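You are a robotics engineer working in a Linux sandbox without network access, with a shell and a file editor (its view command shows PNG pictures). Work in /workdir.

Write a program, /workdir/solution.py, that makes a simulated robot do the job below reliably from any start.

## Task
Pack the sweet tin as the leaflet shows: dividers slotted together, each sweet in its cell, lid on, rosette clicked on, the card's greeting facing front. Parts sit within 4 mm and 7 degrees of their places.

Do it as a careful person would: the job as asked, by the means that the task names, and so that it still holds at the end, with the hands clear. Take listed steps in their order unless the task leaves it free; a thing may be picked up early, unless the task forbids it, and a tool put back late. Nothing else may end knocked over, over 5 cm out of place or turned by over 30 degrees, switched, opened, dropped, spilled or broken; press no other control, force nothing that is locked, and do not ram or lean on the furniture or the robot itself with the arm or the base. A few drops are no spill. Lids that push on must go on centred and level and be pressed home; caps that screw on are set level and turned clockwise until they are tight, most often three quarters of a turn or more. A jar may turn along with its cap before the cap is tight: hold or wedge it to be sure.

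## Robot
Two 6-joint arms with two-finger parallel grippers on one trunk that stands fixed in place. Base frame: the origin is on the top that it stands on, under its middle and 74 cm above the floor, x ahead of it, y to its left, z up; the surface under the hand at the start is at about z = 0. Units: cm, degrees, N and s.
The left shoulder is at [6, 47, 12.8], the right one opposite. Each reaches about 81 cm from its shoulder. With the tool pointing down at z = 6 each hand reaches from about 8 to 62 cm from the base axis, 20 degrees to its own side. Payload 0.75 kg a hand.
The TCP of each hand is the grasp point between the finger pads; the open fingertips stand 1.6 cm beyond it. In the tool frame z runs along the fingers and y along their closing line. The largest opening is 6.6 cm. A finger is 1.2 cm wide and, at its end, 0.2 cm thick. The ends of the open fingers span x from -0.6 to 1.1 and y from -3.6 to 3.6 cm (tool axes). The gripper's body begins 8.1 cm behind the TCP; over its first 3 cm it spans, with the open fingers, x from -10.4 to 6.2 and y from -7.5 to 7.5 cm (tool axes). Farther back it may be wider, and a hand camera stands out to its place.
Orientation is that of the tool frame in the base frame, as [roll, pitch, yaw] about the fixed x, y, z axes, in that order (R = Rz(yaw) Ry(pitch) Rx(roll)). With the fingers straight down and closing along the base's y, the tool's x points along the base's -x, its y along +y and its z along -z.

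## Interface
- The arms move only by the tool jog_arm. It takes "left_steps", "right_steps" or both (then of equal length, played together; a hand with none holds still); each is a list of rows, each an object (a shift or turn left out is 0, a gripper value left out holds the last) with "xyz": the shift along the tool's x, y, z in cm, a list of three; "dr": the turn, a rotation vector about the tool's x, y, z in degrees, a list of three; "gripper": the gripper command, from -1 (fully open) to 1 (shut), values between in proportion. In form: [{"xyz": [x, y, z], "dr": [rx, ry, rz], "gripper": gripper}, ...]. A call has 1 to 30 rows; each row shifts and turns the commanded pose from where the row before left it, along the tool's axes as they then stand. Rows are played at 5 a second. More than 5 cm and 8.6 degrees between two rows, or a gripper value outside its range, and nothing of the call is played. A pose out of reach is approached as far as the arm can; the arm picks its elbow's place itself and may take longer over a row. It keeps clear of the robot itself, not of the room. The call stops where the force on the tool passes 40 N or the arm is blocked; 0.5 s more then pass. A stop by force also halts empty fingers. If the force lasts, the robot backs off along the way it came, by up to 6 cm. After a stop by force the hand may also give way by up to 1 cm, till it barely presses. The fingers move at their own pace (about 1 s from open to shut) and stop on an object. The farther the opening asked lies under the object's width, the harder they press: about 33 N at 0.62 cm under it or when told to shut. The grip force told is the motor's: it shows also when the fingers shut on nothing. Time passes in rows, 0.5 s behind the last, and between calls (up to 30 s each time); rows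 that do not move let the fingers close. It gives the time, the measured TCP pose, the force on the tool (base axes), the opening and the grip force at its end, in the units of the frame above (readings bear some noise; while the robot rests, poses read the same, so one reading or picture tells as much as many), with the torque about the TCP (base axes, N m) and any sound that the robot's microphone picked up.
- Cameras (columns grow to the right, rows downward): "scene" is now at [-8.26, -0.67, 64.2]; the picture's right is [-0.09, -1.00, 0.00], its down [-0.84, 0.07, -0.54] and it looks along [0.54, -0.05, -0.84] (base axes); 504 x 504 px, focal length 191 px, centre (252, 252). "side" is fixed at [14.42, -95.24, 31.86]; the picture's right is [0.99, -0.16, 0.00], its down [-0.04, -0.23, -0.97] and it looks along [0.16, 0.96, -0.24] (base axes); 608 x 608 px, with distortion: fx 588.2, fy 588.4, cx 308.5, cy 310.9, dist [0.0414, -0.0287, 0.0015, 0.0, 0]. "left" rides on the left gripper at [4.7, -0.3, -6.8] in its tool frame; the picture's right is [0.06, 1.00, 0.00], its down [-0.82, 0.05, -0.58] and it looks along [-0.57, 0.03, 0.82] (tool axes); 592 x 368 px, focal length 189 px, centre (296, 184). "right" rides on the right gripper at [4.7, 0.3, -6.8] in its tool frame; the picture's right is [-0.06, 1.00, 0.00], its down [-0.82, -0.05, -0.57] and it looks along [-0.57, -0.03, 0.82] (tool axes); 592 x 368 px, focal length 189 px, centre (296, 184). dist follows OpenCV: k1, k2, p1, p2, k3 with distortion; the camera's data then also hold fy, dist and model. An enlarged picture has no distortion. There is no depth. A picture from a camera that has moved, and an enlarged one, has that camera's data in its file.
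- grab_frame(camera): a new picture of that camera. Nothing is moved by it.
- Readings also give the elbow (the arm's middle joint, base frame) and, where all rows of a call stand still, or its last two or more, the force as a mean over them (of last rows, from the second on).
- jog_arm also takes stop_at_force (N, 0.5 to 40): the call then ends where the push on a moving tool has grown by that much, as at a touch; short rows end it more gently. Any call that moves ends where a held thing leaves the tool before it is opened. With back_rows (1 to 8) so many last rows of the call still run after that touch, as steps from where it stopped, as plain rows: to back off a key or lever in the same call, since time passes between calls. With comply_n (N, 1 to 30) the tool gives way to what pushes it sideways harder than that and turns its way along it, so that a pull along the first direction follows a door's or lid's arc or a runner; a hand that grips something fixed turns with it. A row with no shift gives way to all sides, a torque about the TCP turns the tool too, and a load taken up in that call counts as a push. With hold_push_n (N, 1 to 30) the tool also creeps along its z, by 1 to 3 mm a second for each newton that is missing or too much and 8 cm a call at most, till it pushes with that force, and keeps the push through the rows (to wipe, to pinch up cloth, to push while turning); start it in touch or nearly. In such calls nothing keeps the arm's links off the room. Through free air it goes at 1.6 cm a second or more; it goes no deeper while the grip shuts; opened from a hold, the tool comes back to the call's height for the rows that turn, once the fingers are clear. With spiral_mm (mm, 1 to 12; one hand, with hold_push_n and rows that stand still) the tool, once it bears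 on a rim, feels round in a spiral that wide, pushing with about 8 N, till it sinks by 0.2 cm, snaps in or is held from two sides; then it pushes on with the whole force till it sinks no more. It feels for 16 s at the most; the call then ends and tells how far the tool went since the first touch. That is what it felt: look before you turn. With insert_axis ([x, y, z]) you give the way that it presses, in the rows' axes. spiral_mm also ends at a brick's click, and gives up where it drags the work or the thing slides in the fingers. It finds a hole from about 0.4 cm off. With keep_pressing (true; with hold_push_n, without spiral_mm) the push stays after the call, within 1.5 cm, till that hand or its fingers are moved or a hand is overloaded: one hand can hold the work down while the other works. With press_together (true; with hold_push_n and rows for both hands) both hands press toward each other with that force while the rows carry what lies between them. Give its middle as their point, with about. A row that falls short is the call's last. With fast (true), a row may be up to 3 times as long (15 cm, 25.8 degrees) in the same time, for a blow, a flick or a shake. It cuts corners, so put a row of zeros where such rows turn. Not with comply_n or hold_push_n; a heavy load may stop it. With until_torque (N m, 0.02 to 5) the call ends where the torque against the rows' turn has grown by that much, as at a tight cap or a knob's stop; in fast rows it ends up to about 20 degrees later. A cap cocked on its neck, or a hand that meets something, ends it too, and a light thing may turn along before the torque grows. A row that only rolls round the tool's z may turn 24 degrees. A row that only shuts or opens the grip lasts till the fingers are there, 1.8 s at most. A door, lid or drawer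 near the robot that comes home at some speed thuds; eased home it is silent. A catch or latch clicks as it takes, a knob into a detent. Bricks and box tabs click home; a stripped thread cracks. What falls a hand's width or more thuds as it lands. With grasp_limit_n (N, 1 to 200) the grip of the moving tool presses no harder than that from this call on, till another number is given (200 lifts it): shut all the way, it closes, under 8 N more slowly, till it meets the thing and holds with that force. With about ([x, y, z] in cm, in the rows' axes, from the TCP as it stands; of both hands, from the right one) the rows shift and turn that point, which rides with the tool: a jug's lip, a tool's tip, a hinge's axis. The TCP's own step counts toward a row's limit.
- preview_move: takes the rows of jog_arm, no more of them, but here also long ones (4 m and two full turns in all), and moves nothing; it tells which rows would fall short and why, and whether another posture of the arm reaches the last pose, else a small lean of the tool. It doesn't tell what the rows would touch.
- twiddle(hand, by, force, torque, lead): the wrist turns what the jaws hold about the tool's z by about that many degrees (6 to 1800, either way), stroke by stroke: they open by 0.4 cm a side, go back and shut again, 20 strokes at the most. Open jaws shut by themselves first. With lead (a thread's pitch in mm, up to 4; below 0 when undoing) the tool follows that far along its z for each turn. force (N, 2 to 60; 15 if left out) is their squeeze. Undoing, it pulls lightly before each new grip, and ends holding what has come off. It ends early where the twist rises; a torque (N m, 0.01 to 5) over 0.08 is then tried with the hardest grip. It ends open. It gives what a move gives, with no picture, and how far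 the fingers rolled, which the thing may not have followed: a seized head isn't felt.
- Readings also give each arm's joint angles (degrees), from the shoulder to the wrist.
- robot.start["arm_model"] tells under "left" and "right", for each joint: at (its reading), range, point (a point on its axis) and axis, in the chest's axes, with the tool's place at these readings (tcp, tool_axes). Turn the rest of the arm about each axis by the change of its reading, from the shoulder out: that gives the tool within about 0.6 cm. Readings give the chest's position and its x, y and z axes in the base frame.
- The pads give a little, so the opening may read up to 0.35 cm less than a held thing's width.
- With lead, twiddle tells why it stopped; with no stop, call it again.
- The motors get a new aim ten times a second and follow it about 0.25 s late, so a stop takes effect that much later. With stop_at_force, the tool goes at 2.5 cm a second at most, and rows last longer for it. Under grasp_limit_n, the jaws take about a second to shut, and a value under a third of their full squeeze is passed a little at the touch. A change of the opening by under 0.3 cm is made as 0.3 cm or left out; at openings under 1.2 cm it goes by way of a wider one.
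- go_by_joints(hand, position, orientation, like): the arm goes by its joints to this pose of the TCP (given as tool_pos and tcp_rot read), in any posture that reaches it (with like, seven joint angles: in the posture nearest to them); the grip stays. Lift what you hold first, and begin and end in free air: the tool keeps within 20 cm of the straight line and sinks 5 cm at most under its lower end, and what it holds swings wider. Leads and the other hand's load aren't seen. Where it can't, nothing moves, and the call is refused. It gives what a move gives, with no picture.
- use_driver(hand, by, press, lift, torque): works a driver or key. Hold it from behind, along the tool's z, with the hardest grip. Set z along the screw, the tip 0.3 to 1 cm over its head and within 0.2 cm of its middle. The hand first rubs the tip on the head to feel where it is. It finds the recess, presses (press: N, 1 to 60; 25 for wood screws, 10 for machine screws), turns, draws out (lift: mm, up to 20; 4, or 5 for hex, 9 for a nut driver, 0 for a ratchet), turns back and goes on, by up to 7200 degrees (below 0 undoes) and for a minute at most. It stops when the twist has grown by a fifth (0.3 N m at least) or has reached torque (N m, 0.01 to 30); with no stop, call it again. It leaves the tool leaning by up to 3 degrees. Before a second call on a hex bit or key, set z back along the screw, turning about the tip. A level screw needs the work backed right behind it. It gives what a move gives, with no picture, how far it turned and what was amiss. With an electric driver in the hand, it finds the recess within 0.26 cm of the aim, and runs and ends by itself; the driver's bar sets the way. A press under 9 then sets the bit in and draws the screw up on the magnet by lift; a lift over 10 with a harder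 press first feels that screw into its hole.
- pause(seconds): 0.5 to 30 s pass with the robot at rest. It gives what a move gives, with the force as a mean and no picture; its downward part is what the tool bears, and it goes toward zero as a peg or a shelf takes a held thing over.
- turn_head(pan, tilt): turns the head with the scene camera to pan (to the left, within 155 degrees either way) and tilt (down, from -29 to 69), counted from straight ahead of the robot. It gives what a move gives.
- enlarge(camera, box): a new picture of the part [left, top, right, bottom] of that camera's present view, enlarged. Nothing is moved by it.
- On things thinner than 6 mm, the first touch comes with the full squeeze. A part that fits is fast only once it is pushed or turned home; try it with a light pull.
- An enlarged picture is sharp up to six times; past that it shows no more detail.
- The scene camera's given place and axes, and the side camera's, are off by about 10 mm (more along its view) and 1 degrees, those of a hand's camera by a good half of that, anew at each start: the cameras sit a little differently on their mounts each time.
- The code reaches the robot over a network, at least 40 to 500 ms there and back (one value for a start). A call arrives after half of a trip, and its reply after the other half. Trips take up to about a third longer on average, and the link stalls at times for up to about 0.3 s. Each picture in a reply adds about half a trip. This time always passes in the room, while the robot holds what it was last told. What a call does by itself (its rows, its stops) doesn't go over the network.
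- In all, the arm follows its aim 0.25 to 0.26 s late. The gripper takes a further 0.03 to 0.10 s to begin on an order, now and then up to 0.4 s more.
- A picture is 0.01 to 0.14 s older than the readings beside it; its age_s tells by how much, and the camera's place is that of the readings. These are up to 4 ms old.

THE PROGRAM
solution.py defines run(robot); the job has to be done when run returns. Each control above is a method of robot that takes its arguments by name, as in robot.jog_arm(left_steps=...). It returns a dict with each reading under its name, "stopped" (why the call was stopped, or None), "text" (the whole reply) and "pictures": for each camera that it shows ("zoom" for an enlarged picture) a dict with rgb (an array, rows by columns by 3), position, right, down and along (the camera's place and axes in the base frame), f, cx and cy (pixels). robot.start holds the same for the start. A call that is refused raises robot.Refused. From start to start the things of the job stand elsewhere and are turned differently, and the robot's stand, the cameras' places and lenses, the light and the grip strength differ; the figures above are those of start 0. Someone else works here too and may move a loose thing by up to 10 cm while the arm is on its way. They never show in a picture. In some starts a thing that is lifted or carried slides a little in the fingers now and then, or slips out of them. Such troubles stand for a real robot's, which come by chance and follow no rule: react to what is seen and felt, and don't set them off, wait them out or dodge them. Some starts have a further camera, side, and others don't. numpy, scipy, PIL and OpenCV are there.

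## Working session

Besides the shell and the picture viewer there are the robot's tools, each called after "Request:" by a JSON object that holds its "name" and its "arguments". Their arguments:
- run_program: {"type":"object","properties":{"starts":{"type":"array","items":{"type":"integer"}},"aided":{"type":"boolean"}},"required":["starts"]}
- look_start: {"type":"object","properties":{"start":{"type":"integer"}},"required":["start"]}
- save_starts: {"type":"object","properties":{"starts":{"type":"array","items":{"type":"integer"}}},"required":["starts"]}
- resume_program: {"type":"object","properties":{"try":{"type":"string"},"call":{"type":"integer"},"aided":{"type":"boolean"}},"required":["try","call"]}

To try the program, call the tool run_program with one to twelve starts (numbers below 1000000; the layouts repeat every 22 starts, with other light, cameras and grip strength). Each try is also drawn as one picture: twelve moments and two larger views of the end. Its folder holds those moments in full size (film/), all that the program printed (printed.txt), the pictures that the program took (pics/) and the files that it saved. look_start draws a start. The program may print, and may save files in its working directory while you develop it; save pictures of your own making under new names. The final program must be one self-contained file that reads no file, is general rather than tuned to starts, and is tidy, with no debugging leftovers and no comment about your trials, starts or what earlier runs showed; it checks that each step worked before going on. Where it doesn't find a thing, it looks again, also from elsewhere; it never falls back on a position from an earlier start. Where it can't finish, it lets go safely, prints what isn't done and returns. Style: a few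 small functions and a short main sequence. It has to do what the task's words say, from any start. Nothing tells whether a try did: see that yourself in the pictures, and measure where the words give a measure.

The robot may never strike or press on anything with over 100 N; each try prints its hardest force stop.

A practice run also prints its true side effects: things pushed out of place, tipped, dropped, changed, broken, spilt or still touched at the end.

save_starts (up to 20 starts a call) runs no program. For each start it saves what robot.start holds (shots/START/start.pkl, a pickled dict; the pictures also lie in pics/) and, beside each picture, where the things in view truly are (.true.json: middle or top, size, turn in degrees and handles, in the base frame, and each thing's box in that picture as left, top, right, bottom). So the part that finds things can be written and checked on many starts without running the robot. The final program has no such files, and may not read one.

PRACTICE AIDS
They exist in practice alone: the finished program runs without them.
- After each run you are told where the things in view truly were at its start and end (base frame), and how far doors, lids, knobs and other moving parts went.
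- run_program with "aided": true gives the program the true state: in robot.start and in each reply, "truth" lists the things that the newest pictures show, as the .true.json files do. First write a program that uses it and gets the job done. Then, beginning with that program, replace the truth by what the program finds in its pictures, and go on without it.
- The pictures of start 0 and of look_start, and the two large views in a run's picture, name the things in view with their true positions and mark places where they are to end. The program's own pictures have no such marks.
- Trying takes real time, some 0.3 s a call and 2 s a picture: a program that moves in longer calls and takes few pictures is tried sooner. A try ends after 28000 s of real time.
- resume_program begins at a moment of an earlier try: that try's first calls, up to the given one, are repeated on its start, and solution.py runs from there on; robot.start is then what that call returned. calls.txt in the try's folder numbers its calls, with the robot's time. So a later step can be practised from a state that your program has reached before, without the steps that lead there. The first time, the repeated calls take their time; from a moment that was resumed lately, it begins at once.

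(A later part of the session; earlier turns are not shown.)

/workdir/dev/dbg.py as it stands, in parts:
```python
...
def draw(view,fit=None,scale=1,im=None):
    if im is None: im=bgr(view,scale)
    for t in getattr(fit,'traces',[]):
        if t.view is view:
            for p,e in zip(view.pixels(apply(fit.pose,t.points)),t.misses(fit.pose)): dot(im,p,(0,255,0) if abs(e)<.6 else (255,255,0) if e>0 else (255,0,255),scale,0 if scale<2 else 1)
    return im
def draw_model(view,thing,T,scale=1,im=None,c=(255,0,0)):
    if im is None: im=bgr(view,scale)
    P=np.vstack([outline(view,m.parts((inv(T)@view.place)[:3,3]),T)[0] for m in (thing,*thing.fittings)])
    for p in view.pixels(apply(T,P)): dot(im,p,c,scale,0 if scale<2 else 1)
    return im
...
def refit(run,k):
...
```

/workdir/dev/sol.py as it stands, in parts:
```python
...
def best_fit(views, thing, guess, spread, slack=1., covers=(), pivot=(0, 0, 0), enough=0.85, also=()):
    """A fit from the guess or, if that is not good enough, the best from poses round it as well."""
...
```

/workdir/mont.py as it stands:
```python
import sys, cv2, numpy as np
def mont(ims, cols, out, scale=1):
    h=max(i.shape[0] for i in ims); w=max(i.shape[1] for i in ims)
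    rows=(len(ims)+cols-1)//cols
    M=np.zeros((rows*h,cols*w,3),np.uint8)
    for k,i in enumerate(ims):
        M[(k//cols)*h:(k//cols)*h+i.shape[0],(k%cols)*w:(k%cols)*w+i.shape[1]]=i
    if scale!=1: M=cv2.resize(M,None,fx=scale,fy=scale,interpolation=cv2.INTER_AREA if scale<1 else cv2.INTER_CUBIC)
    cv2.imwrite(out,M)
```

Request:
{"name": "run_program", "arguments": {"starts": [100,104,105,106]}}

```text
start 100: the program ran to its end; ended at 773 s after 600 calls; force stops 0; side effects: none; picture: runs/044_start100/film.png
truly, at the start (base frame, cm): sweet tin middle [43.6, 1.1, 2.3], turned -86.0 degrees; long divider middle [47.8, 30.5, 1.6], turned -90.0 degrees; long divider middle [51.3, 30.5, 1.6], turned -90.0 degrees; short divider middle [25.3, -23.0, 1.6], turned -90.0 degrees; short divider middle [28.7, -23.0, 1.6], turned -90.0 degrees; short divider middle [32.1, -23.0, 1.6], turned -90.0 degrees; carrot barfi middle [27.4, 38.4, 2.1], turned 96.0 degrees; pista peda middle [26.8, 32.7, 2.1], turned -101.0 degrees; coconut laddoo middle [26.8, 20.0, 2.1], turned 98.0 degrees; carrot barfi middle [33.8, 41.0, 2.1], turned -168.0 degrees; besan laddoo middle [16.5, 22.7, 1.7], turned -16.0 degrees; carrot barfi middle [40.8, 41.0, 2.1], turned 51.0 degrees; besan laddoo middle [12.6, 30.5, 1.7], turned 173.0 degrees; pista peda middle [20.5, 34.8, 1.7], turned -177.0 degrees; coconut laddoo middle [33.8, 20.0, 2.1], turned 4.0 degrees; besan laddoo middle [40.8, 34.0, 2.1], turned 98.0 degrees
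truly, at the end (base frame, cm): sweet tin middle [21.0, -0.8, 2.3], turned -89.0 degrees; long divider middle [23.8, -0.7, 1.8], turned -89.0 degrees; long divider middle [18.3, -0.8, 1.8], turned -89.0 degrees; short divider middle [20.9, 4.7, 1.8], turned -179.0 degrees; short divider middle [21.2, -6.2, 1.8], turned -179.0 degrees; short divider middle [21.0, -0.8, 1.8], turned -179.0 degrees; carrot barfi middle [26.3, 7.6, 2.3], turned -23.0 degrees; pista peda middle [26.9, 32.7, 2.1], turned -101.0 degrees; coconut laddoo middle [26.8, 20.1, 2.1], turned 98.0 degrees; carrot barfi middle [29.4, 17.5, 2.4], turned 153.0 degrees; besan laddoo middle [16.5, 22.7, 1.7], turned -16.0 degrees; carrot barfi middle [26.6, -8.8, 2.3], turned -160.0 degrees; besan laddoo middle [12.6, 30.5, 1.7], turned 173.0 degrees; pista peda middle [20.5, 34.8, 1.7], turned -177.0 degrees; coconut laddoo middle [33.9, 20.0, 2.1], turned 4.0 degrees; besan laddoo middle [40.9, 34.0, 2.1], turned 98.0 degrees
a peda, pista peda, pista peda, coconut laddoo, coconut laddoo, coconut laddoo, lid, rosette, card
------------------------------------------------------------------------------------------------------------------------------------------------------------------------------------------------------------------------------------------------------------------------------------------------------------------------------------------------------------------------------------------------------------------------------------------------------------------------------------------------------------------------------------------------------------------------------------------------------------------------------------------------------------------------------------------------------------------------------------------------------------------------------------------------------------------------------------------------------------------------------------------------------------------------------------------------------------------------------------------------------------------------------------------------------------------------------------------------------------------------------------------------------------------------------------------------------------------------------------------------------------------------------------------------------------------------------------------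------------------------------------------------------------------------------------------------------------------------------------------------------------------------------------------------------------------------------------------------------------------------------------------------------------------------------------------------------------------------------------------------------------------------------------------------------------------------------------------------------------------------------------------------------------------------------------------------------------------------------------------------------------------------------------------------------------------------------------------------------------------------------------------------------------------------------------------------------------------------------------------------------------------------------------------------------------------------------------------------------------------------------------------------------------------------------------------------------------------------------------------------------

start 104: the program ran to its end; ended at 2697 s after 1843 calls; force stops 0; side effects: none; picture: runs/044_start104/film.png
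truly, at the start (base frame, cm): sweet tin middle [43.7, 0.7, 2.3], turned -89.0 degrees; long divider middle [47.8, 30.5, 1.6], turned -90.0 degrees; long divider middle [51.3, 30.5, 1.6], turned -90.0 degrees; short divider middle [25.3, -23.0, 1.6], turned -90.0 degrees; short divider middle [28.7, -23.0, 1.6], turned -90.0 degrees; short divider middle [32.1, -23.0, 1.6], turned -90.0 degrees; carrot barfi middle [18.2, 35.3, 1.7], turned 162.0 degrees; pista peda middle [27.3, 28.7, 2.1], turned 100.0 degrees; coconut laddoo middle [26.8, 20.0, 2.1], turned 98.0 degrees; carrot barfi middle [27.7, 35.3, 2.1], turned 15.0 degrees; besan laddoo middle [20.4, 43.6, 1.7], turned -54.0 degrees; carrot barfi middle [40.8, 41.0, 2.1], turned 51.0 degrees; besan laddoo middle [12.6, 23.1, 1.7], turned -178.0 degrees; pista peda middle [34.2, 34.8, 2.1], turned -42.0 degrees; coconut laddoo middle [33.8, 20.0, 2.1], turned 4.0 degrees; besan laddoo middle [40.8, 34.0, 2.1], turned 98.0 degrees
truly, at the end (base frame, cm): sweet tin middle [20.5, -0.5, 2.3], turned -90.0 degrees; long divider middle [23.2, -0.5, 1.8], turned -90.0 degrees; long divider middle [17.7, -0.6, 1.8], turned 90.0 degrees; short divider middle [20.5, 5.0, 1.8], turned -178.0 degrees; short divider middle [20.5, -6.0, 1.8], turned -180.0 degrees; short divider middle [20.5, -0.6, 1.8], turned -179.0 degrees; carrot barfi middle [20.3, 2.1, 2.3], turned 161.0 degrees; pista peda middle [20.5, -8.8, 2.3], turned 86.0 degrees; coconut laddoo middle [15.1, -8.8, 2.3], turned -154.0 degrees; carrot barfi middle [26.0, 7.8, 2.3], turned -90.0 degrees; besan laddoo middle [14.9, 2.4, 2.3], turned -65.0 degrees; carrot barfi middle [26.0, -8.8, 2.3], turned -159.0 degrees; besan laddoo middle [20.4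, 7.8, 2.3], turned -162.0 degrees; pista peda middle [15.0, -3.4, 2.3], turned -57.0 degrees; coconut laddoo middle [25.9, -3.2, 2.3], turned -75.0 degrees; besan laddoo middle [20.4, -3.0, 2.3], turned 68.0 degrees
nspect card 1.22 [0.94 0.89] [ 0.06  0.02  0.04  0.41 -0.01  0.17]
STATE s20 call 1842 time 2692.0
--------------------------------------------------------------------------------------------------------------------------------------------------------------------------------------------------------------------------------------------------------------------------------------------------------------------------------------------------------------------------------------------------------------------------------------------------------------------------------------------------------------------------------------------------------------------------------------------------------------------------------------------------------------------------------------------------------------------------------------------------------------------------------------------------------------------------------------------------------------------------------------------------------------------------------------------------------------------------------------------------------------------------------------------------------------------------------------------------------------------------------------------------------------------------------------------------------------------------------------------------------------------------------------------------------------------------------------------------------------------------------------------------------------------------------------------------------------------------------------------------------------------------------------------------------------------------------------------------------------------------------------------------------------------------------------------------------------------------------------------------------------------------------------------------------------------------------------------------------------------------------------------------------------------------------------------------------------------------------------------------------------------------------------------------------------------------------------------------------------------------------------------------------------------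----------------------------------------------------------------------------------------------------------------------------------------------------------------------------------------------------------------------------------------------------------------------------------------------------------------------------

start 105: the program ran to its end; ended at 2217 s after 1560 calls; force stops 0; side effects: none; picture: runs/044_start105/film.png
truly, at the start (base frame, cm): sweet tin middle [37.8, -4.3, 2.3], turned -86.0 degrees; long divider middle [42.8, 25.5, 1.6], turned -90.0 degrees; long divider middle [46.3, 25.5, 1.6], turned -90.0 degrees; short divider middle [20.3, -28.0, 1.6], turned -90.0 degrees; short divider middle [23.7, -28.0, 1.6], turned -90.0 degrees; short divider middle [27.1, -28.0, 1.6], turned -90.0 degrees; carrot barfi middle [26.4, 37.6, 2.1], turned 96.0 degrees; pista peda middle [7.4, 30.3, 1.7], turned 103.0 degrees; coconut laddoo middle [21.8, 15.0, 2.1], turned 98.0 degrees; carrot barfi middle [9.3, 23.4, 1.7], turned -6.0 degrees; besan laddoo middle [19.5, 37.3, 2.1], turned -176.0 degrees; carrot barfi middle [35.8, 36.0, 2.1], turned 51.0 degrees; besan laddoo middle [22.5, 31.1, 2.1], turned 92.0 degrees; pista peda middle [28.7, 28.7, 2.1], turned 50.0 degrees; coconut laddoo middle [28.8, 15.0, 2.1], turned 4.0 degrees; besan laddoo middle [35.8, 29.0, 2.1], turned 98.0 degrees
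truly, at the end (base frame, cm): sweet tin middle [19.6, -2.1, 2.3], turned -91.0 degrees; long divider middle [22.3, -2.2, 1.8], turned -91.0 degrees; long divider middle [16.8, -2.1, 1.8], turned -91.0 degrees; short divider middle [19.6, 3.4, 1.8], turned 179.0 degrees; short divider middle [19.5, -7.6, 1.8], turned 179.0 degrees; short divider middle [19.6, -2.1, 1.8], turned 180.0 degrees; carrot barfi middle [24.9, -10.4, 2.3], turned -116.0 degrees; pista peda middle [14.0, -4.7, 2.3], turned 161.0 degrees; coconut laddoo middle [14.0, -10.3, 2.3], turned -78.0 degrees; carrot barfi middle [19.7, 0.5, 2.3], turned 23.0 degrees; besan laddoo middle [19.3, 6.1, 2.3], turned 153.0 degrees; carrot barfi middle [25.1, 6.1, 2.3], turned -69.0 degrees; besan laddoo middle [14.1, 0.7, 2.3], turned 107.0 degrees; pista peda middle [25.1, 0.5, 2.3], turned 79.0 degrees; coconut laddoo middle [14.2, 6.2, 2.3], turned 3.0 degrees; besan laddoo middle [19.5, -4.9, 2.3], turned 87.0 degrees
ROUBLE the rosette is not where it was
Not done, as the rosette is not where it was: rosette, card
---------------------------------------------------------------------------------------------------------------------------------------------------------------------------------------------------------------------------------------------------------------------------------------------------------------------------------------------------------------------------------------------------------------------------------------------------------------------------------------------------------------------------------------------------------------------------------------------------------------------------------------------------------------------------------------------------------------------------------------------------------------------------------------------------------------------------------------------------------------------------------------------------------------------------------------------------------------------------------------------------------------------------------------------------------------------------------------------------------------------------------------------------------------------------------------------------------------------------------------------------------------------------------------------------------------------------------------------------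---------------------------------------------------------------------------------------------------------------------------------------------------------------------------------------------------------------------------------------------------------------------------------------------------------------------------------------------------------------------------------------------------------------------------------------------------------------------------------------------------------------------------------------------------------------------------------------------------------------------------------------------------------------------------------------------------------------------------------------------------------------------------------------------------------------------------------------------------------------------------------------------------------------------------------------------------------------------------------------------------------------------------------------------------------------------------------------------------------------------------------------------

start 106: the program ran to its end; ended at 2121 s after 1489 calls; force stops 0; side effects: none; picture: runs/044_start106/film.png
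truly, at the start (base frame, cm): sweet tin middle [42.4, 1.3, 2.3], turned -90.0 degrees; long divider middle [38.5, 39.8, 1.6], turned 0.0 degrees; long divider middle [38.5, 43.3, 1.6], turned 0.0 degrees; short divider middle [25.3, -23.0, 1.6], turned -90.0 degrees; short divider middle [28.7, -23.0, 1.6], turned -90.0 degrees; short divider middle [32.1, -23.0, 1.6], turned -90.0 degrees; carrot barfi middle [11.6, 32.8, 1.7], turned 25.0 degrees; pista peda middle [19.3, 40.1, 1.7], turned -85.0 degrees; coconut laddoo middle [49.0, 18.8, 2.1], turned -172.0 degrees; carrot barfi middle [28.0, 25.8, 2.1], turned -78.0 degrees; besan laddoo middle [19.3, 24.2, 1.7], turned -109.0 degrees; carrot barfi middle [28.0, 32.8, 2.1], turned 141.0 degrees; besan laddoo middle [35.3, 21.3, 2.1], turned 52.0 degrees; pista peda middle [42.0, 25.8, 2.1], turned -31.0 degrees; coconut laddoo middle [49.0, 25.8, 2.1], turned 94.0 degrees; besan laddoo middle [35.0, 32.8, 2.1], turned -172.0 degrees
truly, at the end (base frame, cm): sweet tin middle [19.2, -0.5, 2.3], turned -91.0 degrees; long divider middle [16.4, -0.6, 1.8], turned -91.0 degrees; long divider middle [21.9, -0.5, 1.8], turned -91.0 degrees; short divider middle [19.2, 5.0, 1.8], turned -178.0 degrees; short divider middle [19.1, -6.1, 1.8], turned -180.0 degrees; short divider middle [19.2, -0.5, 1.8], turned 180.0 degrees; carrot barfi middle [19.2, 2.3, 2.3], turned 56.0 degrees; pista peda middle [13.7, -3.2, 2.3], turned -85.0 degrees; coconut laddoo middle [24.8, -3.3, 2.3], turned 68.0 degrees; carrot barfi middle [24.6, -8.9, 2.3], turned 103.0 degrees; besan laddoo middle [13.7, 2.4, 2.3], turned -43.0 degrees; carrot barfi middle [25.0, 7.5, 2.3], turned 38.0 degrees; besan laddoo middle [19.2,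 7.8, 2.3], turned 38.0 degrees; pista peda middle [24.7, 2.1, 2.3], turned -104.0 degrees; coconut laddoo middle [13.5, -8.6, 2.3], turned -143.0 degrees; besan laddoo middle [19.2, -3.3, 2.3], turned 173.0 degrees
nspect card 1.18 [0.87 0.93] [-0.13 -0.02  0.05 -0.04 -0.08  1.14]
STATE s20 call 1488 time 2115.9
---------------------------------------------------------------------------------------------------------------------------------------------------------------------------------------------------------------------------------------------------------------------------------------------------------------------------------------------------------------------------------------------------------------------------------------------------------------------------------------------------------------------------------------------------------------------------------------------------------------------------------------------------------------------------------------------------------------------------------------------------------------------------------------------------------------------------------------------------------------------------------------------------------------------------------------------------------------------------------------------------------------------------------------------------------------------------------------------------------------------------------------------------------------------------------------------------------------------------------------------------------------------------------------------------------------------------------------------------------------------------------------------------------------------------------------------------------------------------------------------------------------------------------------------------------------------------------------------------------------------------------------------------------------------------------------------------------------------------------------------------------------------------------------------------------------------------------------------------------------------------------------------------------------------------------------------------------------------------------------------------------------------------------------------------------------------------------------------------------------------------------------------------------------------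---------------------------------------------------------------------------------------------------------------------------------------------------------------------------------------------------------------------------------------------------------------------------------------------------------------------------
```

```bash
cd /workdir; for s in 100 104 105 106; do echo == $s; grep -v '^  #\|^stage\|^down\|^STATE\|^recheck\|^calib\|^---' runs/044_start$s/printed.txt | awk '/INJECT|TROUBLE|Not done|stray|stand up|patches/{print}' | cut -c1-170 | head -40; done
```

```text
== 100
TROUBLE the left arm fell short: stopped in row 17 (left hand): the held thing left the tool; the commanded pose is now the measured one
TROUBLE the carrot barfi is not where it was
TROUBLE the carrot barfi is not where it was
TROUBLE the carrot barfi is not where it was
TROUBLE the carrot barfi is not where it was
TROUBLE the carrot barfi is not where it was
TROUBLE the carrot barfi is not where it was
TROUBLE the carrot barfi is not where it was
TROUBLE the carrot barfi is not where it was
Not done, as the carrot barfi is not where it was: carrot barfi, besan laddoo, besan laddoo, besan laddoo, pista peda, pista peda, pista peda, coconut laddoo, coconut lad
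== 104
TROUBLE the long divider is not between the fingers
INJECT drop coconut laddoo [21.4 -4.9  0. ]
TROUBLE injected drop
patches [14.  -7.8  5.8] 136 1.9; [13.9  7.7  5.8] 144 1.9; [24.2 -2.7  5.7] 123 2.1; [21.5 -5.4  5.8] 10 5.7;
stray coconut laddoo 3 [21.62 -5.44  4.79] 7.0 [ 0.04 -0.11  0.99] 6.4
stand up 0.26 [ 18.3   23.85 -73.41] [-0.03  0.01  0.  ] 4.6 7.0 [ 12.   -18.     1.75]
took stray 3.64 [ 0.01  0.04 -0.18  0.   -0.21  0.04]
INJECT drop coconut laddoo [16.5  9.6  0.5]
TROUBLE injected drop
patches [13.9 -7.6  5.7] 119 2.2; [14.5  8.8  3.7] 69 5.5; [13.6  8.5  5.8] 72 6.2; [13.9 -7.6  5.8] 117 2.3;
stray coconut laddoo 3 [15.15  8.9   2.95] 63.0 [ 0.88 -0.14  0.45] 2.0
stand up 2.35 [-3.96 31.57 61.47] [-0.16 -0.1   1.24] 4.3 36.0 [12.   18.    1.75]
TROUBLE the fingers did not close on the tumbled coconut laddoo
patches [14.  -7.5  5.8] 140 1.8; [14.1  8.3  5.2] 59 3.7; [13.8  8.3  5.8] 59 3.5; [14.  -7.5  5.5] 126 2.5;
stray coconut laddoo 3 [14.66  8.73  2.78] 71.0 [ 0.91 -0.27  0.32] 2.8
stand up 4.3 [-10.99  26.53  44.08] [-0.1 -0.1  1.2] 4.2 27.0 [12.   18.    1.75]
took stray 2.83 [-0.01  0.06 -0.05  0.13 -0.06 -0.23]
TROUBLE the left arm fell short: stopped in row 4 (left hand): the held thing left the tool; the commanded pose is now the measured one
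patches [14.  -7.7  5.4] 131 2.3; [14.   8.5  5.5] 52 3.4; [13.9 -7.9  5.7] 130 2.4;
stray coconut laddoo 3 [14.87  8.95  3.22] 63.0 [ 0.88 -0.16  0.45] 1.7
stray coconut laddoo 3 [15.35 -8.45  2.05] 124.0 [-0.02 -0.83 -0.56] 0.9
patches
TROUBLE the left arm fell short: stopped in row 4 (left hand): the held thing left the tool; the commanded pose is now the measured one
patches [14.  -7.6  5.7] 145 1.6; [15.5  6.9  5.3] 69 5.9; [13.9 -7.4  5.7] 121 2.6;
stray coconut laddoo 3 [16.34  6.95  4.09] 60.0 [ 0.6  -0.63  0.5 ] 5.9
stand up 0.76 [-10.99  26.53  44.08] [0.01 0.01 0.8 ] 4.7 3.0 [12.   18.    1.75]
took stray 3.38 [ 0.04 -0.03 -0.13  0.1  -0.13  0.02]
TROUBLE the left arm fell short: stopped in row 15 (left hand): the held thing left the tool; the commanded pose is now the measured one
patches [14.6 17.3  2.3] 129 4.0; [14.1 -7.5  5.4] 142 1.9; [14.5  8.9  3.8] 83 5.2; [14.6  8.9  3.6] 82 5.0; [14.2 -7.6  5.1] 143 1.8;
stray coconut laddoo 3 [14.78  8.94  2.61] 91.0 [ 0.98 -0.18 -0.02] 3.0
stand up 6.04 [ 39.54 -13.66  97.31] [-0.09  0.02  1.22] 4.0 78.0 [36.    6.    1.75]
took stray 3.31 [ 0.09 -0.08  0.04  0.21  0.13  0.15]
TROUBLE the left arm fell short: stopped in row 10 (left hand): the held thing left the tool; the commanded pose is now the measured one
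patches [14.6 17.3  2. ] 134 3.8; [23.6  5.   5.4] 147 7.4; [14.2 -7.8  5. ] 125 2.2; [14.1  8.3  5. ] 143 1.9; [13.8 -7.6  5.8] 130 1.7;
stray coconut laddoo 3 [23.96  4.94  4.59] 149.0 [-0.07  0.51 -0.86] 5.7
stand up 3.33 [ 36.45 -21.05 115.62] [ 0.09 -0.05  0.4 ] 4.6 92.0 [36.    6.    1.75]
took stray 3.74 [ 0.01 -0.   -0.02  0.04  0.07  0.23]
patches [35.7  6.7  2.3] 101 8.6; [14.4 17.2  2.3] 140 4.0; [13.9 -7.8  5.6] 128 2.1; [13.5  7.6  5.8] 119 2.7; [14.  -7.6  5.4] 143 2.2;
stray coconut laddoo 3 [36.16  6.85  1.72] 98.0 [ 0.25  0.96 -0.14] 7.5
stand up 1.13 [ 31.94 -24.51 101.31] [ 0.01 -0.   -0.  ] 4.7 35.0 [19.5  15.    1.75]
== 105
INJECT drop besan laddoo [19.9  4.3  0. ]
TROUBLE injected drop
patches [19.5  8.5  5. ] 130 5.8;
stray besan laddoo 3 [20.76  8.85  2.49] 129.0 [-0.05  0.77 -0.63] 3.5
stand up 3.49 [-9.42 -9.42 89.64] [0.07 0.   1.22] 4.1 100.0 [12.   18.    1.75]
took stray 3.46 [ 0.01 -0.02  0.09  0.04 -0.   -0.25]
TROUBLE the left arm fell short: stopped in row 5 (left hand): the held thing left the tool; the commanded pose is now the measured one
patches [18.6 37.1  5.2] 5 2.0;
stray besan laddoo 3 [19.86 39.12  4.88] 18.0 [-0.23  0.21  0.95] -0.5
patches [21.   8.7  2.1] 144 2.6;
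stray besan laddoo 3 [20.94  8.61  2.21] 138.0 [ 0.12  0.66 -0.74] 3.4
stand up 3.63 [-9.42 -9.42 89.64] [0.02 0.   1.2 ] 4.1 110.0 [12.   18.    1.75]
took stray 3.53 [0.06 0.   0.03 0.02 0.1  0.09]
patches [11.3 17.6  3.4] 103 7.2;
stray besan laddoo 3 [11.9  17.98  1.82] 101.0 [ 0.01  0.98 -0.19] 7.0
stand up 2.0 [ 27.41 -27.41  86.94] [-0.  0.  0.] 4.7 38.0 [36.    6.    1.75]
took stray 3.63 [-0.12 -0.09 -0.05  0.18  0.08  0.32]
INJECT drop coconut laddoo [24.1 -3.8  0. ]
TROUBLE injected drop
patches [13.6  7.8  5.7] 130 1.8; [13.5 -8.   5.1] 117 1.8; [24.  -2.6  5.8] 112 4.2; [13.5 -8.   5.2] 119 1.6; [14.   7.2  4.1] 117 2.7;
stray coconut laddoo 3 [26.37 -3.04  2.12] 142.0 [ 0.61 -0.1  -0.78] 2.2
stand up 4.11 [-12.  -0.   0.] [0.   0.08 1.22] 4.1 105.0 [ 12.   -18.     1.75]
took stray 3.56 [-0.05  0.05  0.08 -0.06  0.17  0.02]
patches [ 12.2 -17.8   3.1] 100 7.6; [14.1  8.2  4.2] 145 1.9; [23.6 -3.4  5.5] 124 2.0; [13.3 -7.9  5.6] 118 1.8;
stray coconut laddoo 3 [ 12.62 -18.11   1.86] 99.0 [ 0.96 -0.22 -0.16] 7.3
stand up 1.38 [-3.67 27.84 14.7 ] [-0.   -0.02  0.  ] 4.7 36.0 [36.   -6.    1.75]
took stray 3.66 [ 0.06  0.05 -0.11 -0.31 -0.3   0.14]
INJECT drop coconut laddoo [21.3 15.3  0.2]
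TROUBLE injected drop
INJECT drop coconut laddoo [25.6  9.8  0. ]
TROUBLE injected drop
patches [13.4 -8.   5.6] 107 2.4; [22.1  7.7  5.3] 106 9.1; [22.2  7.7  5.3] 106 8.6; [13.4 -7.9  5.6] 111 2.1;
stray coconut laddoo 3 [22.47  7.7   5.02] 103.0 [-0.02 -0.98 -0.22] 5.5
stand up 1.17 [-21.95  21.95  88.04] [0.01 0.   0.  ] 4.7 40.0 [12.   18.    1.75]
took stray 3.63 [ 0.   -0.01  0.04 -0.03 -0.04  0.1 ]
INJECT drop lid 0.4541950717262506 [ 35.71 -18.8    6.42  -1.13   0.12 -90.61]
TROUBLE injected drop
TROUBLE the rosette is not where it was
TROUBLE the rosette is not where it was
TROUBLE the rosette is not where it was
== 106
INJECT drop besan laddoo [27.1 10.3  0. ]
TROUBLE injected drop
TROUBLE the besan laddoo is not where it was
patches [26.7  9.3  5.1] 9 10.0; [29.3 10.   1.4] 10 5.2;
stray besan laddoo 3 [26.25  9.25  5.58] 13.0 [0.19 0.13 0.97] 8.7
stand up 0.47 [-17.65   7.31 134.05] [-0.02  0.02  0.  ] 4.6 3.0 [12.   18.    1.75]
took stray 3.69 [-0.07  0.08  0.02 -0.09  0.19 -0.11]
INJECT drop pista peda [20.  -2.6  0. ]
TROUBLE injected drop
patches [19.7 -2.4  5.8] 3 9.2;
stray pista peda 3 [19.67 -2.38  5.64] 2.0 [-0.01 -0.02  1.  ] 9.2
stand up 0.06 [  9.81  12.79 -74.55] [ 0. -0.  0.] 4.7 2.0 [ 12.   -18.     1.75]
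took stray 3.65 [-0.11  0.01  0.17  0.08 -0.05  0.18]
INJECT drop coconut laddoo [21.9  9.5  0. ]
TROUBLE injected drop
patches [21.9  9.   5.8] 18 10.4; [13.   8.1  5.6] 135 1.7; [13.2 -7.6  5.5] 122 2.3; [23.3 -2.1  5.4] 130 2.0; [23.1 -2.6  5.8] 129 2.0; [23.2 -2.2  5.5] 132 1.9;
stray coconut laddoo 3 [22.33  9.13  4.87] 19.0 [ 0.32 -0.01  0.95] 7.0
stand up 0.82 [ 0. -0. 75.] [-0.09 -0.02  0.  ] 4.7 19.0 [12.   18.    1.75]
took stray 3.72 [ 0.    0.01 -0.04  0.06 -0.01  0.14]
INJECT drop coconut laddoo [18.7  7.4  0. ]
TROUBLE injected drop
patches [17.7  6.   5.8] 10 9.2; [13.1 -7.6  5.7] 123 2.3; [13.   7.8  5.8] 130 2.0;
stray coconut laddoo 3 [17.85  6.07  4.98] 12.0 [ 0.04 -0.2   0.98] 6.1
stand up 0.06 [-18.3   23.85  73.41] [0. 0. 0.] 4.7 1.0 [12.   18.    1.75]
took stray 3.65 [ 0.05 -0.01 -0.16 -0.15 -0.24  0.09]
INJECT drop coconut laddoo [13.5  7.2  0. ]
TROUBLE injected drop
patches [13.1 -7.4  5.8] 119 2.1; [12.8  6.2  5.7] 36 5.8;
stray coconut laddoo 3 [13.24  6.14  4.82] 37.0 [-0.28 -0.54  0.79] 4.8
stand up 0.8 [-15.69   9.06 119.2 ] [-0.01  0.01  0.8 ] 4.7 3.0 [12.   18.    1.75]
took stray 3.5 [ 0.1  -0.04 -0.03  0.09 -0.14  0.09]
INJECT drop lid 0.6639051452251403 [ 30.71  -6.67   6.76  -0.6    0.15 -88.84]
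TROUBLE injected drop
TROUBLE no lid is to be seen
```

```bash
cd /workdir; grep -A22 'left the tool' runs/044_start100/printed.txt | cut -c1-150; echo; sed -n '/INJECT drop lid/,$p' runs/044_start105/printed.txt | cut -c1-150 | head -50; echo; sed -n '/INJECT drop lid/,/STATE s18/p' runs/044_start106/printed.txt | cut -c1-150 | head -40;  echo; sed -n '/INJECT drop lid/,/STATE s18/p' runs/044_start104/printed.txt | cut -c1-150 | head -20
```

```text
TROUBLE the left arm fell short: stopped in row 17 (left hand): the held thing left the tool; the commanded pose is now the measured one
  #130 tin q1.00 w0.96 n820 d [ 0.15  0.55  0.01 -0.08  0.01 -2.26]
tin [ 19.86   0.18   0.     0.     0.   -89.26] berth [ 20.   1.   0.   0.   0. -90.]
  #131 scene carrot barfi q1.00 n48 [26.65 39.22  0.44  0.  ]
  #132 scene carrot barfi q0.73 n84 [27.83 17.88  0.74 -0.  ]
  #133 scene carrot barfi q1.00 n43 [40.17 41.75  0.25 -0.  ]
  #135 scene carrot barfi q0.74 n84 [27.71 17.85  0.87  0.  ]
  #136 scene besan laddoo q0.95 n43 [40.09 34.73  0.35  0.  ]
  #137 scene besan laddoo q1.00 n37 [15.44 23.57  0.14  0.  ]
  #138 scene besan laddoo q1.00 n26 [11.63 31.42  0.2   0.  ]
  #141 scene pista peda q0.96 n51 [40.02 27.75  0.26 -0.  ]
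  #142 scene pista peda q0.98 n46 [26.03 33.58  0.38 -0.  ]
  #143 scene pista peda q0.96 n49 [19.66 35.71  0.    0.  ]
  #151 scene coconut laddoo q1.00 n82 [40.06 20.79  0.19 -0.  ]
  #152 scene coconut laddoo q0.99 n83 [26.11 21.17 -0.04 -0.  ]
  #153 scene coconut laddoo q0.99 n83 [33.14 20.93  0.07 -0.  ]
  #159 scene coconut laddoo q0.56 n52 [ 24.04 -36.04   0.33  -0.  ]
plan carrot barfi left 5.76 [ 26.65  39.22   0.44  -0.     0.   -15.  ] [  25.25    8.5     0.6    -0.     -0.   -134.26] [ 0. 20.  0.]
  #161 carrot barfi q0.95 w0.91 n255 d [ 0.18  0.15 -0.04  0.   -0.   -0.  ]
  #162 carrot barfi q0.96 w0.93 n311 d [ 0.03  0.   -0.02  0.   -0.   -0.  ]
  #163 carrot barfi q0.93 w0.91 n290 d [ 0.01  0.02  0.01  0.   -0.   -0.  ]
took carrot barfi 3.52 [-0.02 -0.04 -0.03 -0.1   0.09  0.04]
  #164 tin q0.80 w0.75 n266 d [ 0.03  0.04 -0.   -0.4   0.24  0.25]

INJECT drop lid 0.4541950717262506 [ 35.71 -18.8    6.42  -1.13   0.12 -90.61]
TROUBLE injected drop
  #654 tin q0.95 w0.88 n637 d [ 0.22  0.54 -0.    0.   -0.    2.1 ]
tin [ 20.13  -0.55   0.    -0.    -0.   -90.9 ] berth [ 20.   -0.4   0.    0.    0.  -90. ]
  #656 scene lid q0.54 n661 [ 36.87 -19.2    1.14 -88.41]
  #660 scene lid q0.54 n657 [ 36.85 -19.19   1.18 -88.33]
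  #664 scene lid q0.54 n657 [ 36.85 -19.19   1.18 -88.33]
  #667 lid q0.15 w0.11 n653 d [ 0.54 -0.15  0.58  0.   -0.   -3.27]
  #668 lid q0.20 w0.18 n604 d [-0.09 -0.05  0.17 -0.    0.   -0.96]
  #669 lid q0.16 w0.05 n637 d [-0.16  0.18  0.21 -7.77 -4.33 -2.29]
  #670 lid q0.16 w0.06 n631 d [-0.02 -0.04 -0.06 -0.27 -0.16 -0.21]
  #671 lid q0.60 w0.54 n695 d [ 0.07 -0.   -0.2  10.2  -3.37 -0.6 ]
  #672 lid q0.93 w0.91 n627 d [-0.    0.01  0.01  0.13  0.    0.03]
plan lid right 4.08 [ 35.49 -18.66   2.71  -5.27  10.57 -90.3 ] [ 20.13  -0.55   3.6   -0.    -0.   -90.9 ] [  -0.   -0. -135.]
  #675 lid q0.96 w0.90 n223 d [ 0.11  0.03  0.09  0.   -0.    0.03]
  #676 lid q0.96 w0.91 n244 d [-0.01 -0.    0.    0.   -0.   -0.05]
  #677 lid q0.90 w0.86 n238 d [-0.06  0.03 -0.04  0.   -0.    0.07]
took lid 2.08 [ 0.09 -0.01 -0.11 -0.08 -0.15  0.09]
  #678 tin under the lid q0.89 w0.78 n407 d [ 0.07  0.03 -0.01  0.23 -0.38  0.24]
  #679 lid q0.74 w0.61 n158 d [ 0.13  0.25 -0.08  0.23  0.38 -0.43]
stage 0 miss [ 0.21  0.4   0.83 -0.05 -0.03 -0.73] held [  -0.24   -0.27   -3.29    0.34   -0.1  -135.34]
  #680 tin under the lid q0.90 w0.82 n430 d [ 0.02  0.   -0.    0.18 -0.38 -0.06]
  #681 lid q0.73 w0.61 n158 d [ 0.02  0.01  0.   -0.16 -0.03  0.05]
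stage 0 miss [ 0.   -0.01 -0.06  0.08 -0.14  0.  ] held [  -0.25   -0.29   -3.29    0.23    0.08 -135.29]
  #682 tin under the lid q0.90 w0.86 n434 d [-0.06  0.01  0.    0.05 -0.23 -0.09]
  #683 lid q0.75 w0.58 n165 d [-0.11 -0.03 -0.02  0.18 -0.07  0.05]
stage 1 miss [-0.07 -0.03 -0.01  0.35 -0.02  0.03] held [  -0.18   -0.19   -3.32    0.23   -0.17 -135.23]
down [ 0.1   0.17  0.23 -0.05  0.    0.05] [0.9, -0.6, -2.0]
pressed [-0.21  0.28 -0.05  0.68  1.52 -0.25] 
  #684 lid q0.79 w0.67 n194 d [-0.15  0.08 -0.1   0.79 -1.07 -0.48]
inspect lid 0.79 [0.78 0.67] [-0.15  0.08 -0.1   0.79 -1.07 -0.48]
STATE s18 call 1332 time 1930.5
  #685 scene rosette q0.99 n80 [ 26.93 -41.96   0.02  -0.  ]
plan rosette right 1.81 [ 26.93 -41.96   0.02   0.     0.    15.  ] [20.17 -0.58  6.6   0.    0.   74.19] [ 0. -0.  0.]
  #690 rosette q0.99 w0.96 n279 d [-0.08  0.14  0.65  0.   -0.    0.  ]
  #691 rosette q1.00 w0.98 n263 d [-0.05  0.03  0.    0.   -0.    0.  ]
  #692 rosette q0.94 w0.88 n193 d [ 0.03 -0.   -0.    0.   -0.   -0.  ]
took rosette 3.1 [-0.05  0.03 -0.01 -0.02 -0.05  0.19]
  #693 closed tin q0.81 w0.67 n209 d [-0.04  0.03  0.09 -0.12 -0.72 -0.  ]
  #694 rosette q0.65 w0.48 n276 d [-0.01  0.03  0.05  0.   -0.   -0.  ]
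stage 0 miss [-0.16 -0.08  1.41 -0.11 -0.29  0.13] held [-0.47  0.03 -1.96 -0.02  0.05  0.19]
  #695 closed tin q0.78 w0.63 n214 d [-0.03  0.    0.08 -0.12 -0.65  0.18]
  #696 rosette q0.76 w0.71 n285 d [ 0.02 -0.02 -0.09  0.   -0.    0.  ]
stage 0 miss [-0.01 -0.04 -0.04 -0.04 -0.01 -0.14] held [-0.45  0.01 -2.05 -0.02  0.05  0.19]
  #697 closed tin q0.80 w0.64 n217 d [-0.04 -0.    0.08 -0.05 -0.66 -0.16]
  #698 rosette q0.78 w0.59 n280 d [ 0.01 -0.01  0.01  0.   -0.    0.  ]
stage 1 miss [-0.07 -0.01  0.09  0.11 -0.02  0.22] held [-0.44 -0.   -2.04 -0.02  0.05  0.19]
down [ 0.07 -0.03  0.73  0.1  -0.22  0.17] [0.2, 3.0, 0.7]
pressed [ 1.42 -0.12 -0.23  0.96 -0.71  0.02] 
  #699 closed tin q0.79 w0.67 n191 d [-0.06  0.22 -0.22  0.47 -0.47  0.23]

INJECT drop lid 0.6639051452251403 [ 30.71  -6.67   6.76  -0.6    0.15 -88.84]
TROUBLE injected drop
  #706 tin q0.71 w0.67 n651 d [-0.28  0.39  0.04 -0.34 -0.04  0.68]
tin [ 19.69   0.28   0.     0.     0.   -89.32] berth [ 20.    0.2   0.    0.    0.  -90. ]
  #718 scene lid q0.64 n748 [ 30.67  -6.65   3.27 -89.27]
  #719 lid q0.50 w0.38 n624 d [-0.54 -0.38 -1.53 12.31 -4.13 -2.55]
  #720 lid q0.69 w0.66 n611 d [ 0.01  0.03 -0.02 -0.08  0.   -0.03]
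TROUBLE no lid is to be seen
  #721 tin q0.71 w0.67 n657 d [-0.29  0.4  -0.01  0.03  0.13  0.71]
tin [ 19.7    0.29   0.     0.     0.   -89.29] berth [ 20.    0.2   0.    0.    0.  -90. ]
  #732 scene lid q0.52 n784 [30.56 -6.69  3.45 89.64]
  #733 scene lid q0.73 n745 [ 30.58  -6.68   3.43 -89.54]
plan lid right 4.11 [ 30.58  -6.68   3.43  -7.14  11.7  -89.54] [ 19.7    0.29   3.6    0.     0.   -89.29] [  -0.   -0. -135.]
  #734 lid q0.88 w0.77 n223 d [ 0.08  0.03 -0.01 -0.    0.    0.59]
  #735 lid q0.82 w0.67 n232 d [-0.07  0.09 -0.03 -0.    0.   -0.22]
  #736 lid q0.81 w0.61 n228 d [-0.02  0.01  0.02 -0.    0.   -0.08]
took lid 2.09 [ 0.02  0.03  0.01  0.15 -0.07 -0.32]
  #737 tin under the lid q0.86 w0.73 n387 d [ 0.07  0.02 -0.01 -0.28 -0.36 -0.17]
  #738 lid q0.85 w0.61 n166 d [ 0.1  -0.    0.05 -0.67  0.01  0.44]
stage 0 miss [ 0.   -0.13  1.32 -0.46  0.25  0.53] held [  -0.47   -0.07   -3.04   -0.32    1.01 -134.88]
  #739 tin under the lid q0.84 w0.73 n406 d [ 0.01  0.   -0.   -0.18 -0.23 -0.03]
  #740 lid q0.93 w0.80 n172 d [-0.02 -0.01 -0.    0.04 -0.07 -0.04]
stage 0 miss [-0.03 -0.04 -0.06 -0.01 -0.22  0.09] held [  -0.46   -0.05   -3.04   -0.39    0.92 -134.91]
  #741 tin under the lid q0.82 w0.71 n417 d [-0.03  0.01  0.   -0.07 -0.14 -0.07]
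  #742 lid q0.86 w0.65 n168 d [-0.05 -0.01 -0.02  0.14 -0.01  0.06]
stage 1 miss [-0.22  0.02  0.21  0.07  0.09  0.11] held [  -0.43   -0.01   -3.06   -0.33    0.75 -134.86]
  #743 tin under the lid q0.83 w0.73 n422 d [ 0.02  0.02 -0.   -0.12 -0.12  0.06]
  #744 lid q0.88 w0.77 n174 d [-0.   -0.    0.   -0.01 -0.05 -0.01]
stage 1 miss [-0.03 -0.03  0.04  0.04 -0.05 -0.09] held [  -0.43   -0.01   -3.06   -0.39    0.75 -134.86]
down [-0.1   0.06  0.38  0.03  0.31 -0.19] [1.3, 7.1, -0.6]
pressed [-0.35  0.17 -0.07  0.56  2.31 -0.09] 
  #745 lid q0.87 w0.74 n203 d [-0.15  0.03  0.03 -0.1  -0.89  0.14]
inspect lid 0.87 [0.89 0.74] [-0.15  0.03  0.03 -0.1  -0.89  0.14]
STATE s18 call 1376 time 1961.6

INJECT drop lid 0.316993510547901 [ 40.91 -20.41   6.25  -0.66   0.24 -90.28]
TROUBLE injected drop
  #974 tin q0.88 w0.82 n676 d [ 0.09  0.55 -0.   -0.   -0.01 -2.79]
tin [ 20.75  -0.06   0.     0.     0.   -89.79] berth [ 20.    0.8   0.    0.    0.  -90. ]
  #975 scene lid q0.63 n649 [ 41.61 -20.53   0.6   89.93]
  #976 scene lid q0.89 n596 [ 41.6  -20.52   0.62 -90.04]
plan lid right 4.1 [ 41.6  -20.52   0.62  -0.    -0.   -90.04] [ 20.75  -0.06   3.6    0.     0.   -89.79] [  -0.   -0. -135.]
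  #983 lid q0.98 w0.94 n226 d [-0.03 -0.66  0.74 -0.    0.   -0.29]
  #984 lid q0.97 w0.91 n233 d [-0.02  0.01  0.01 -0.    0.    0.01]
  #985 lid q0.80 w0.75 n226 d [ 0.    0.03  0.06 -0.   -0.    0.03]
took lid 2.07 [ 0.07 -0.02 -0.04  0.14  0.1  -0.15]
  #986 tin under the lid q0.87 w0.76 n394 d [ 0.08  0.01 -0.02  0.26  0.01 -0.07]
  #987 lid q0.99 w0.86 n127 d [-0.04 -0.04 -0.31 -0.48 -0.66 -0.07]
stage 0 miss [-0.02  0.16  1.42 -0.45 -0.69 -0.24] held [  -0.33    0.06   -3.46   -0.83    0.37 -135.22]
  #988 tin under the lid q0.76 w0.71 n408 d [ 0.01 -0.   -0.01  0.1  -0.11 -0.05]
  #989 lid q0.97 w0.87 n130 d [ 0.05  0.03  0.01 -0.15  0.07  0.02]
stage 0 miss [ 0.24  0.16 -0.08  0.05  0.05 -0.12] held [  -0.34    0.     -3.45   -0.82    0.58 -135.2 ]
  #990 tin under the lid q0.83 w0.75 n405 d [-0.03  0.   -0.02  0.15 -0.06  0.07]
  #991 lid q0.92 w0.82 n130 d [-0.05 -0.03 -0.01  0.17 -0.11 -0.02]
stage 0 miss [-0.24  0.08  0.2   0.22  0.24 -0.06] held [  -0.33    0.06   -3.46   -0.86    0.33 -135.22]
```

```bash
cd /workdir; sed -n '/^pressed \[ 1.42/,$p' runs/044_start105/printed.txt | cut -c1-150 | head -24; grep -m3 -B6 'is not where it was' runs/044_start100/printed.txt | cut -c1-150 | head -24; python - <<'E'
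import sys; sys.path.insert(0,'/workdir/dev')
from dbg import *
import re
def ks(run,pat):
    return [int(m[1]) for l in open(f'/workdir/runs/{run}/printed.txt') for m in [re.match(r'  #(\d+) '+pat,l)] if m]
k=ks('044_start100','carrot barfi')[-1]; r=[k for k in ks('044_start105','rosette') if k>=698][:4]; print(k,r)
ims=[]
for run,kk in [('044_start100',k)]+[('044_start105',x) for x in r]:
    a=refit(run,kk); f=best_fit(*a); v=a[0][-1]; im=draw(v,f,1,draw_model(v,a[1],f.pose)); ims.append(cv2.resize(im,None,fx=.8,fy=.8))
mont(ims,3,'/workdir/v/a.png')
E
grep -h '^pressed \[' runs/04*/printed.txt | cut -c1-90
```

```text
pressed [ 1.42 -0.12 -0.23  0.96 -0.71  0.02] 
  #699 closed tin q0.79 w0.67 n191 d [-0.06  0.22 -0.22  0.47 -0.47  0.23]
  #700 rosette q0.69 w0.49 n193 d [ 1.42  0.08 -5.63 -0.    0.    0.  ]
inspect rosette 0.69 [0.96 0.49] [ 1.42  0.08 -5.63 -0.    0.    0.  ]
plan rosette right 612.27 [20.73  0.97  0.97 -0.   -0.   74.43] [20.42 -0.42  6.6   0.    0.   74.43] [ 0. -0.  0.]
  #701 rosette q0.79 w0.66 n287 d [-0.31  0.12  0.64 -0.    0.   -0.  ]
TROUBLE the rosette is not where it was
  #702 closed tin q0.81 w0.71 n431 d [-0.05  0.4   0.04 -0.31 -0.03 -0.72]
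tin [ 20.18  -0.37   0.    -0.    -0.   -90.72] berth [ 20.   -0.2   0.    0.    0.  -90. ]
  #703 closed tin q0.94 w0.77 n196 d [ 0.07  0.02  0.08 -0.67 -0.69  0.14]
  #704 rosette q0.69 w0.50 n194 d [ 1.49 -0.09 -6.18 -0.    0.   -0.  ]
inspect rosette 0.69 [0.92 0.5 ] [ 1.49 -0.09 -6.18 -0.    0.   -0.  ]
plan rosette left 722.54 [ 20.68   0.97   0.42  -0.    -0.   -75.57] [ 20.19  -0.45   6.6    0.     0.   -75.57] [ 0. -0.  0.]
  #708 rosette q0.48 w0.45 n170 d [-2.98  2.35  2.37 -0.   -0.   -0.  ]
TROUBLE the rosette is not where it was
  #709 closed tin q0.81 w0.71 n430 d [-0.05  0.4  -0.01  0.02 -0.07 -0.74]
tin [ 20.18  -0.38   0.    -0.    -0.   -90.74] berth [ 20.   -0.2   0.    0.    0.  -90. ]
  #710 closed tin q0.92 w0.83 n193 d [-0.07  0.01  0.07  0.19  0.04 -0.07]
  #711 rosette q0.37 w0.26 n278 d [-0.   -0.52  0.57  0.    0.    0.  ]
inspect rosette 0.37 [0.51 0.26] [-0.   -0.52  0.57  0.    0.    0.  ]
plan rosette right 1.8 [19.68 -0.43  7.17 -0.   -0.   74.2 ] [20.19 -0.3   6.6   0.    0.   74.2 ] [ 0. -0.  0.]
  #714 rosette q0.69 w0.49 n187 d [ 1.63 -0.74 -6.68 -0.    0.    0.  ]
TROUBLE the rosette is not where it was
  #715 closed tin q0.82 w0.72 n434 d [-0.05  0.4   0.01 -0.01  0.11 -0.71]
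  #181 tin q0.80 w0.71 n309 d [ 0.01 -0.02  0.   -0.6   0.34 -0.16]
  #182 carrot barfi q0.93 w0.88 n304 d [ 0.1  -0.02  0.03  0.   -0.   -0.  ]
inspect carrot barfi 0.93 [0.96 0.88] [ 0.1  -0.02  0.03  0.   -0.   -0.  ]
STATE s7 call 456 time 617.6
plan carrot barfi left 5.3 [ 27.83  17.88   0.74   0.    -0.   -60.  ] [ 19.8    2.92   0.6    0.     0.   -44.34] [ 0. -0.  0.]
  #183 carrot barfi q0.19 w0.13 n166 d [ 0.41  0.5  -1.12 -0.    0.    0.  ]
TROUBLE the carrot barfi is not where it was
--
  #198 scene pista peda q0.98 n46 [26.02 33.58  0.35 -0.  ]
  #206 scene coconut laddoo q0.99 n83 [40.02 20.77  0.21 -0.  ]
  #207 scene coconut laddoo q1.00 n80 [26.09 21.16 -0.04 -0.  ]
  #208 scene coconut laddoo q0.99 n82 [33.24 20.98 -0.1  -0.  ]
plan carrot barfi left 5.34 [ 27.79  17.9    0.73   0.    -0.   -30.  ] [ 19.82   2.93   0.6    0.     0.   -44.25] [ 0. -0.  0.]
  #216 carrot barfi q0.37 w0.35 n136 d [ 1.69  0.53 -3.04  0.   -0.    0.  ]
TROUBLE the carrot barfi is not where it was
--
  #230 scene pista peda q0.98 n46 [26.03 33.58  0.35 -0.  ]
  #238 scene coconut laddoo q0.99 n82 [39.97 20.75  0.27 -0.  ]
  #239 scene coconut laddoo q1.00 n81 [26.12 21.18 -0.08 -0.  ]
  #240 scene coconut laddoo q0.99 n82 [33.18 20.96 -0.01 -0.  ]
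plan carrot barfi left 5.38 [ 27.82  17.91   0.69   0.    -0.   -90.  ] [ 19.82   2.93   0.6    0.     0.   -44.25] [ 0. -0.  0.]
  #248 carrot barfi q0.21 w0.12 n206 d [-0.53  0.63 -0.59  0.   -0.   -0.  ]
TROUBLE the carrot barfi is not where it was
409 [698, 700, 701, 704]
pressed [-0.31  0.12  0.07  0.93  2.25 -0.01] 
pressed [ 0.19  0.01 -0.07  0.37 -1.6  -0.14] snap
pressed [-0.21  0.28 -0.05  0.68  1.52 -0.25] 
pressed [ 1.42 -0.12 -0.23  0.96 -0.71  0.02] 
pressed [-0.35  0.17 -0.07  0.56  2.31 -0.09] 
pressed [ 0.25 -0.02 -0.3   1.67 -1.18 -0.1 ] snap
```

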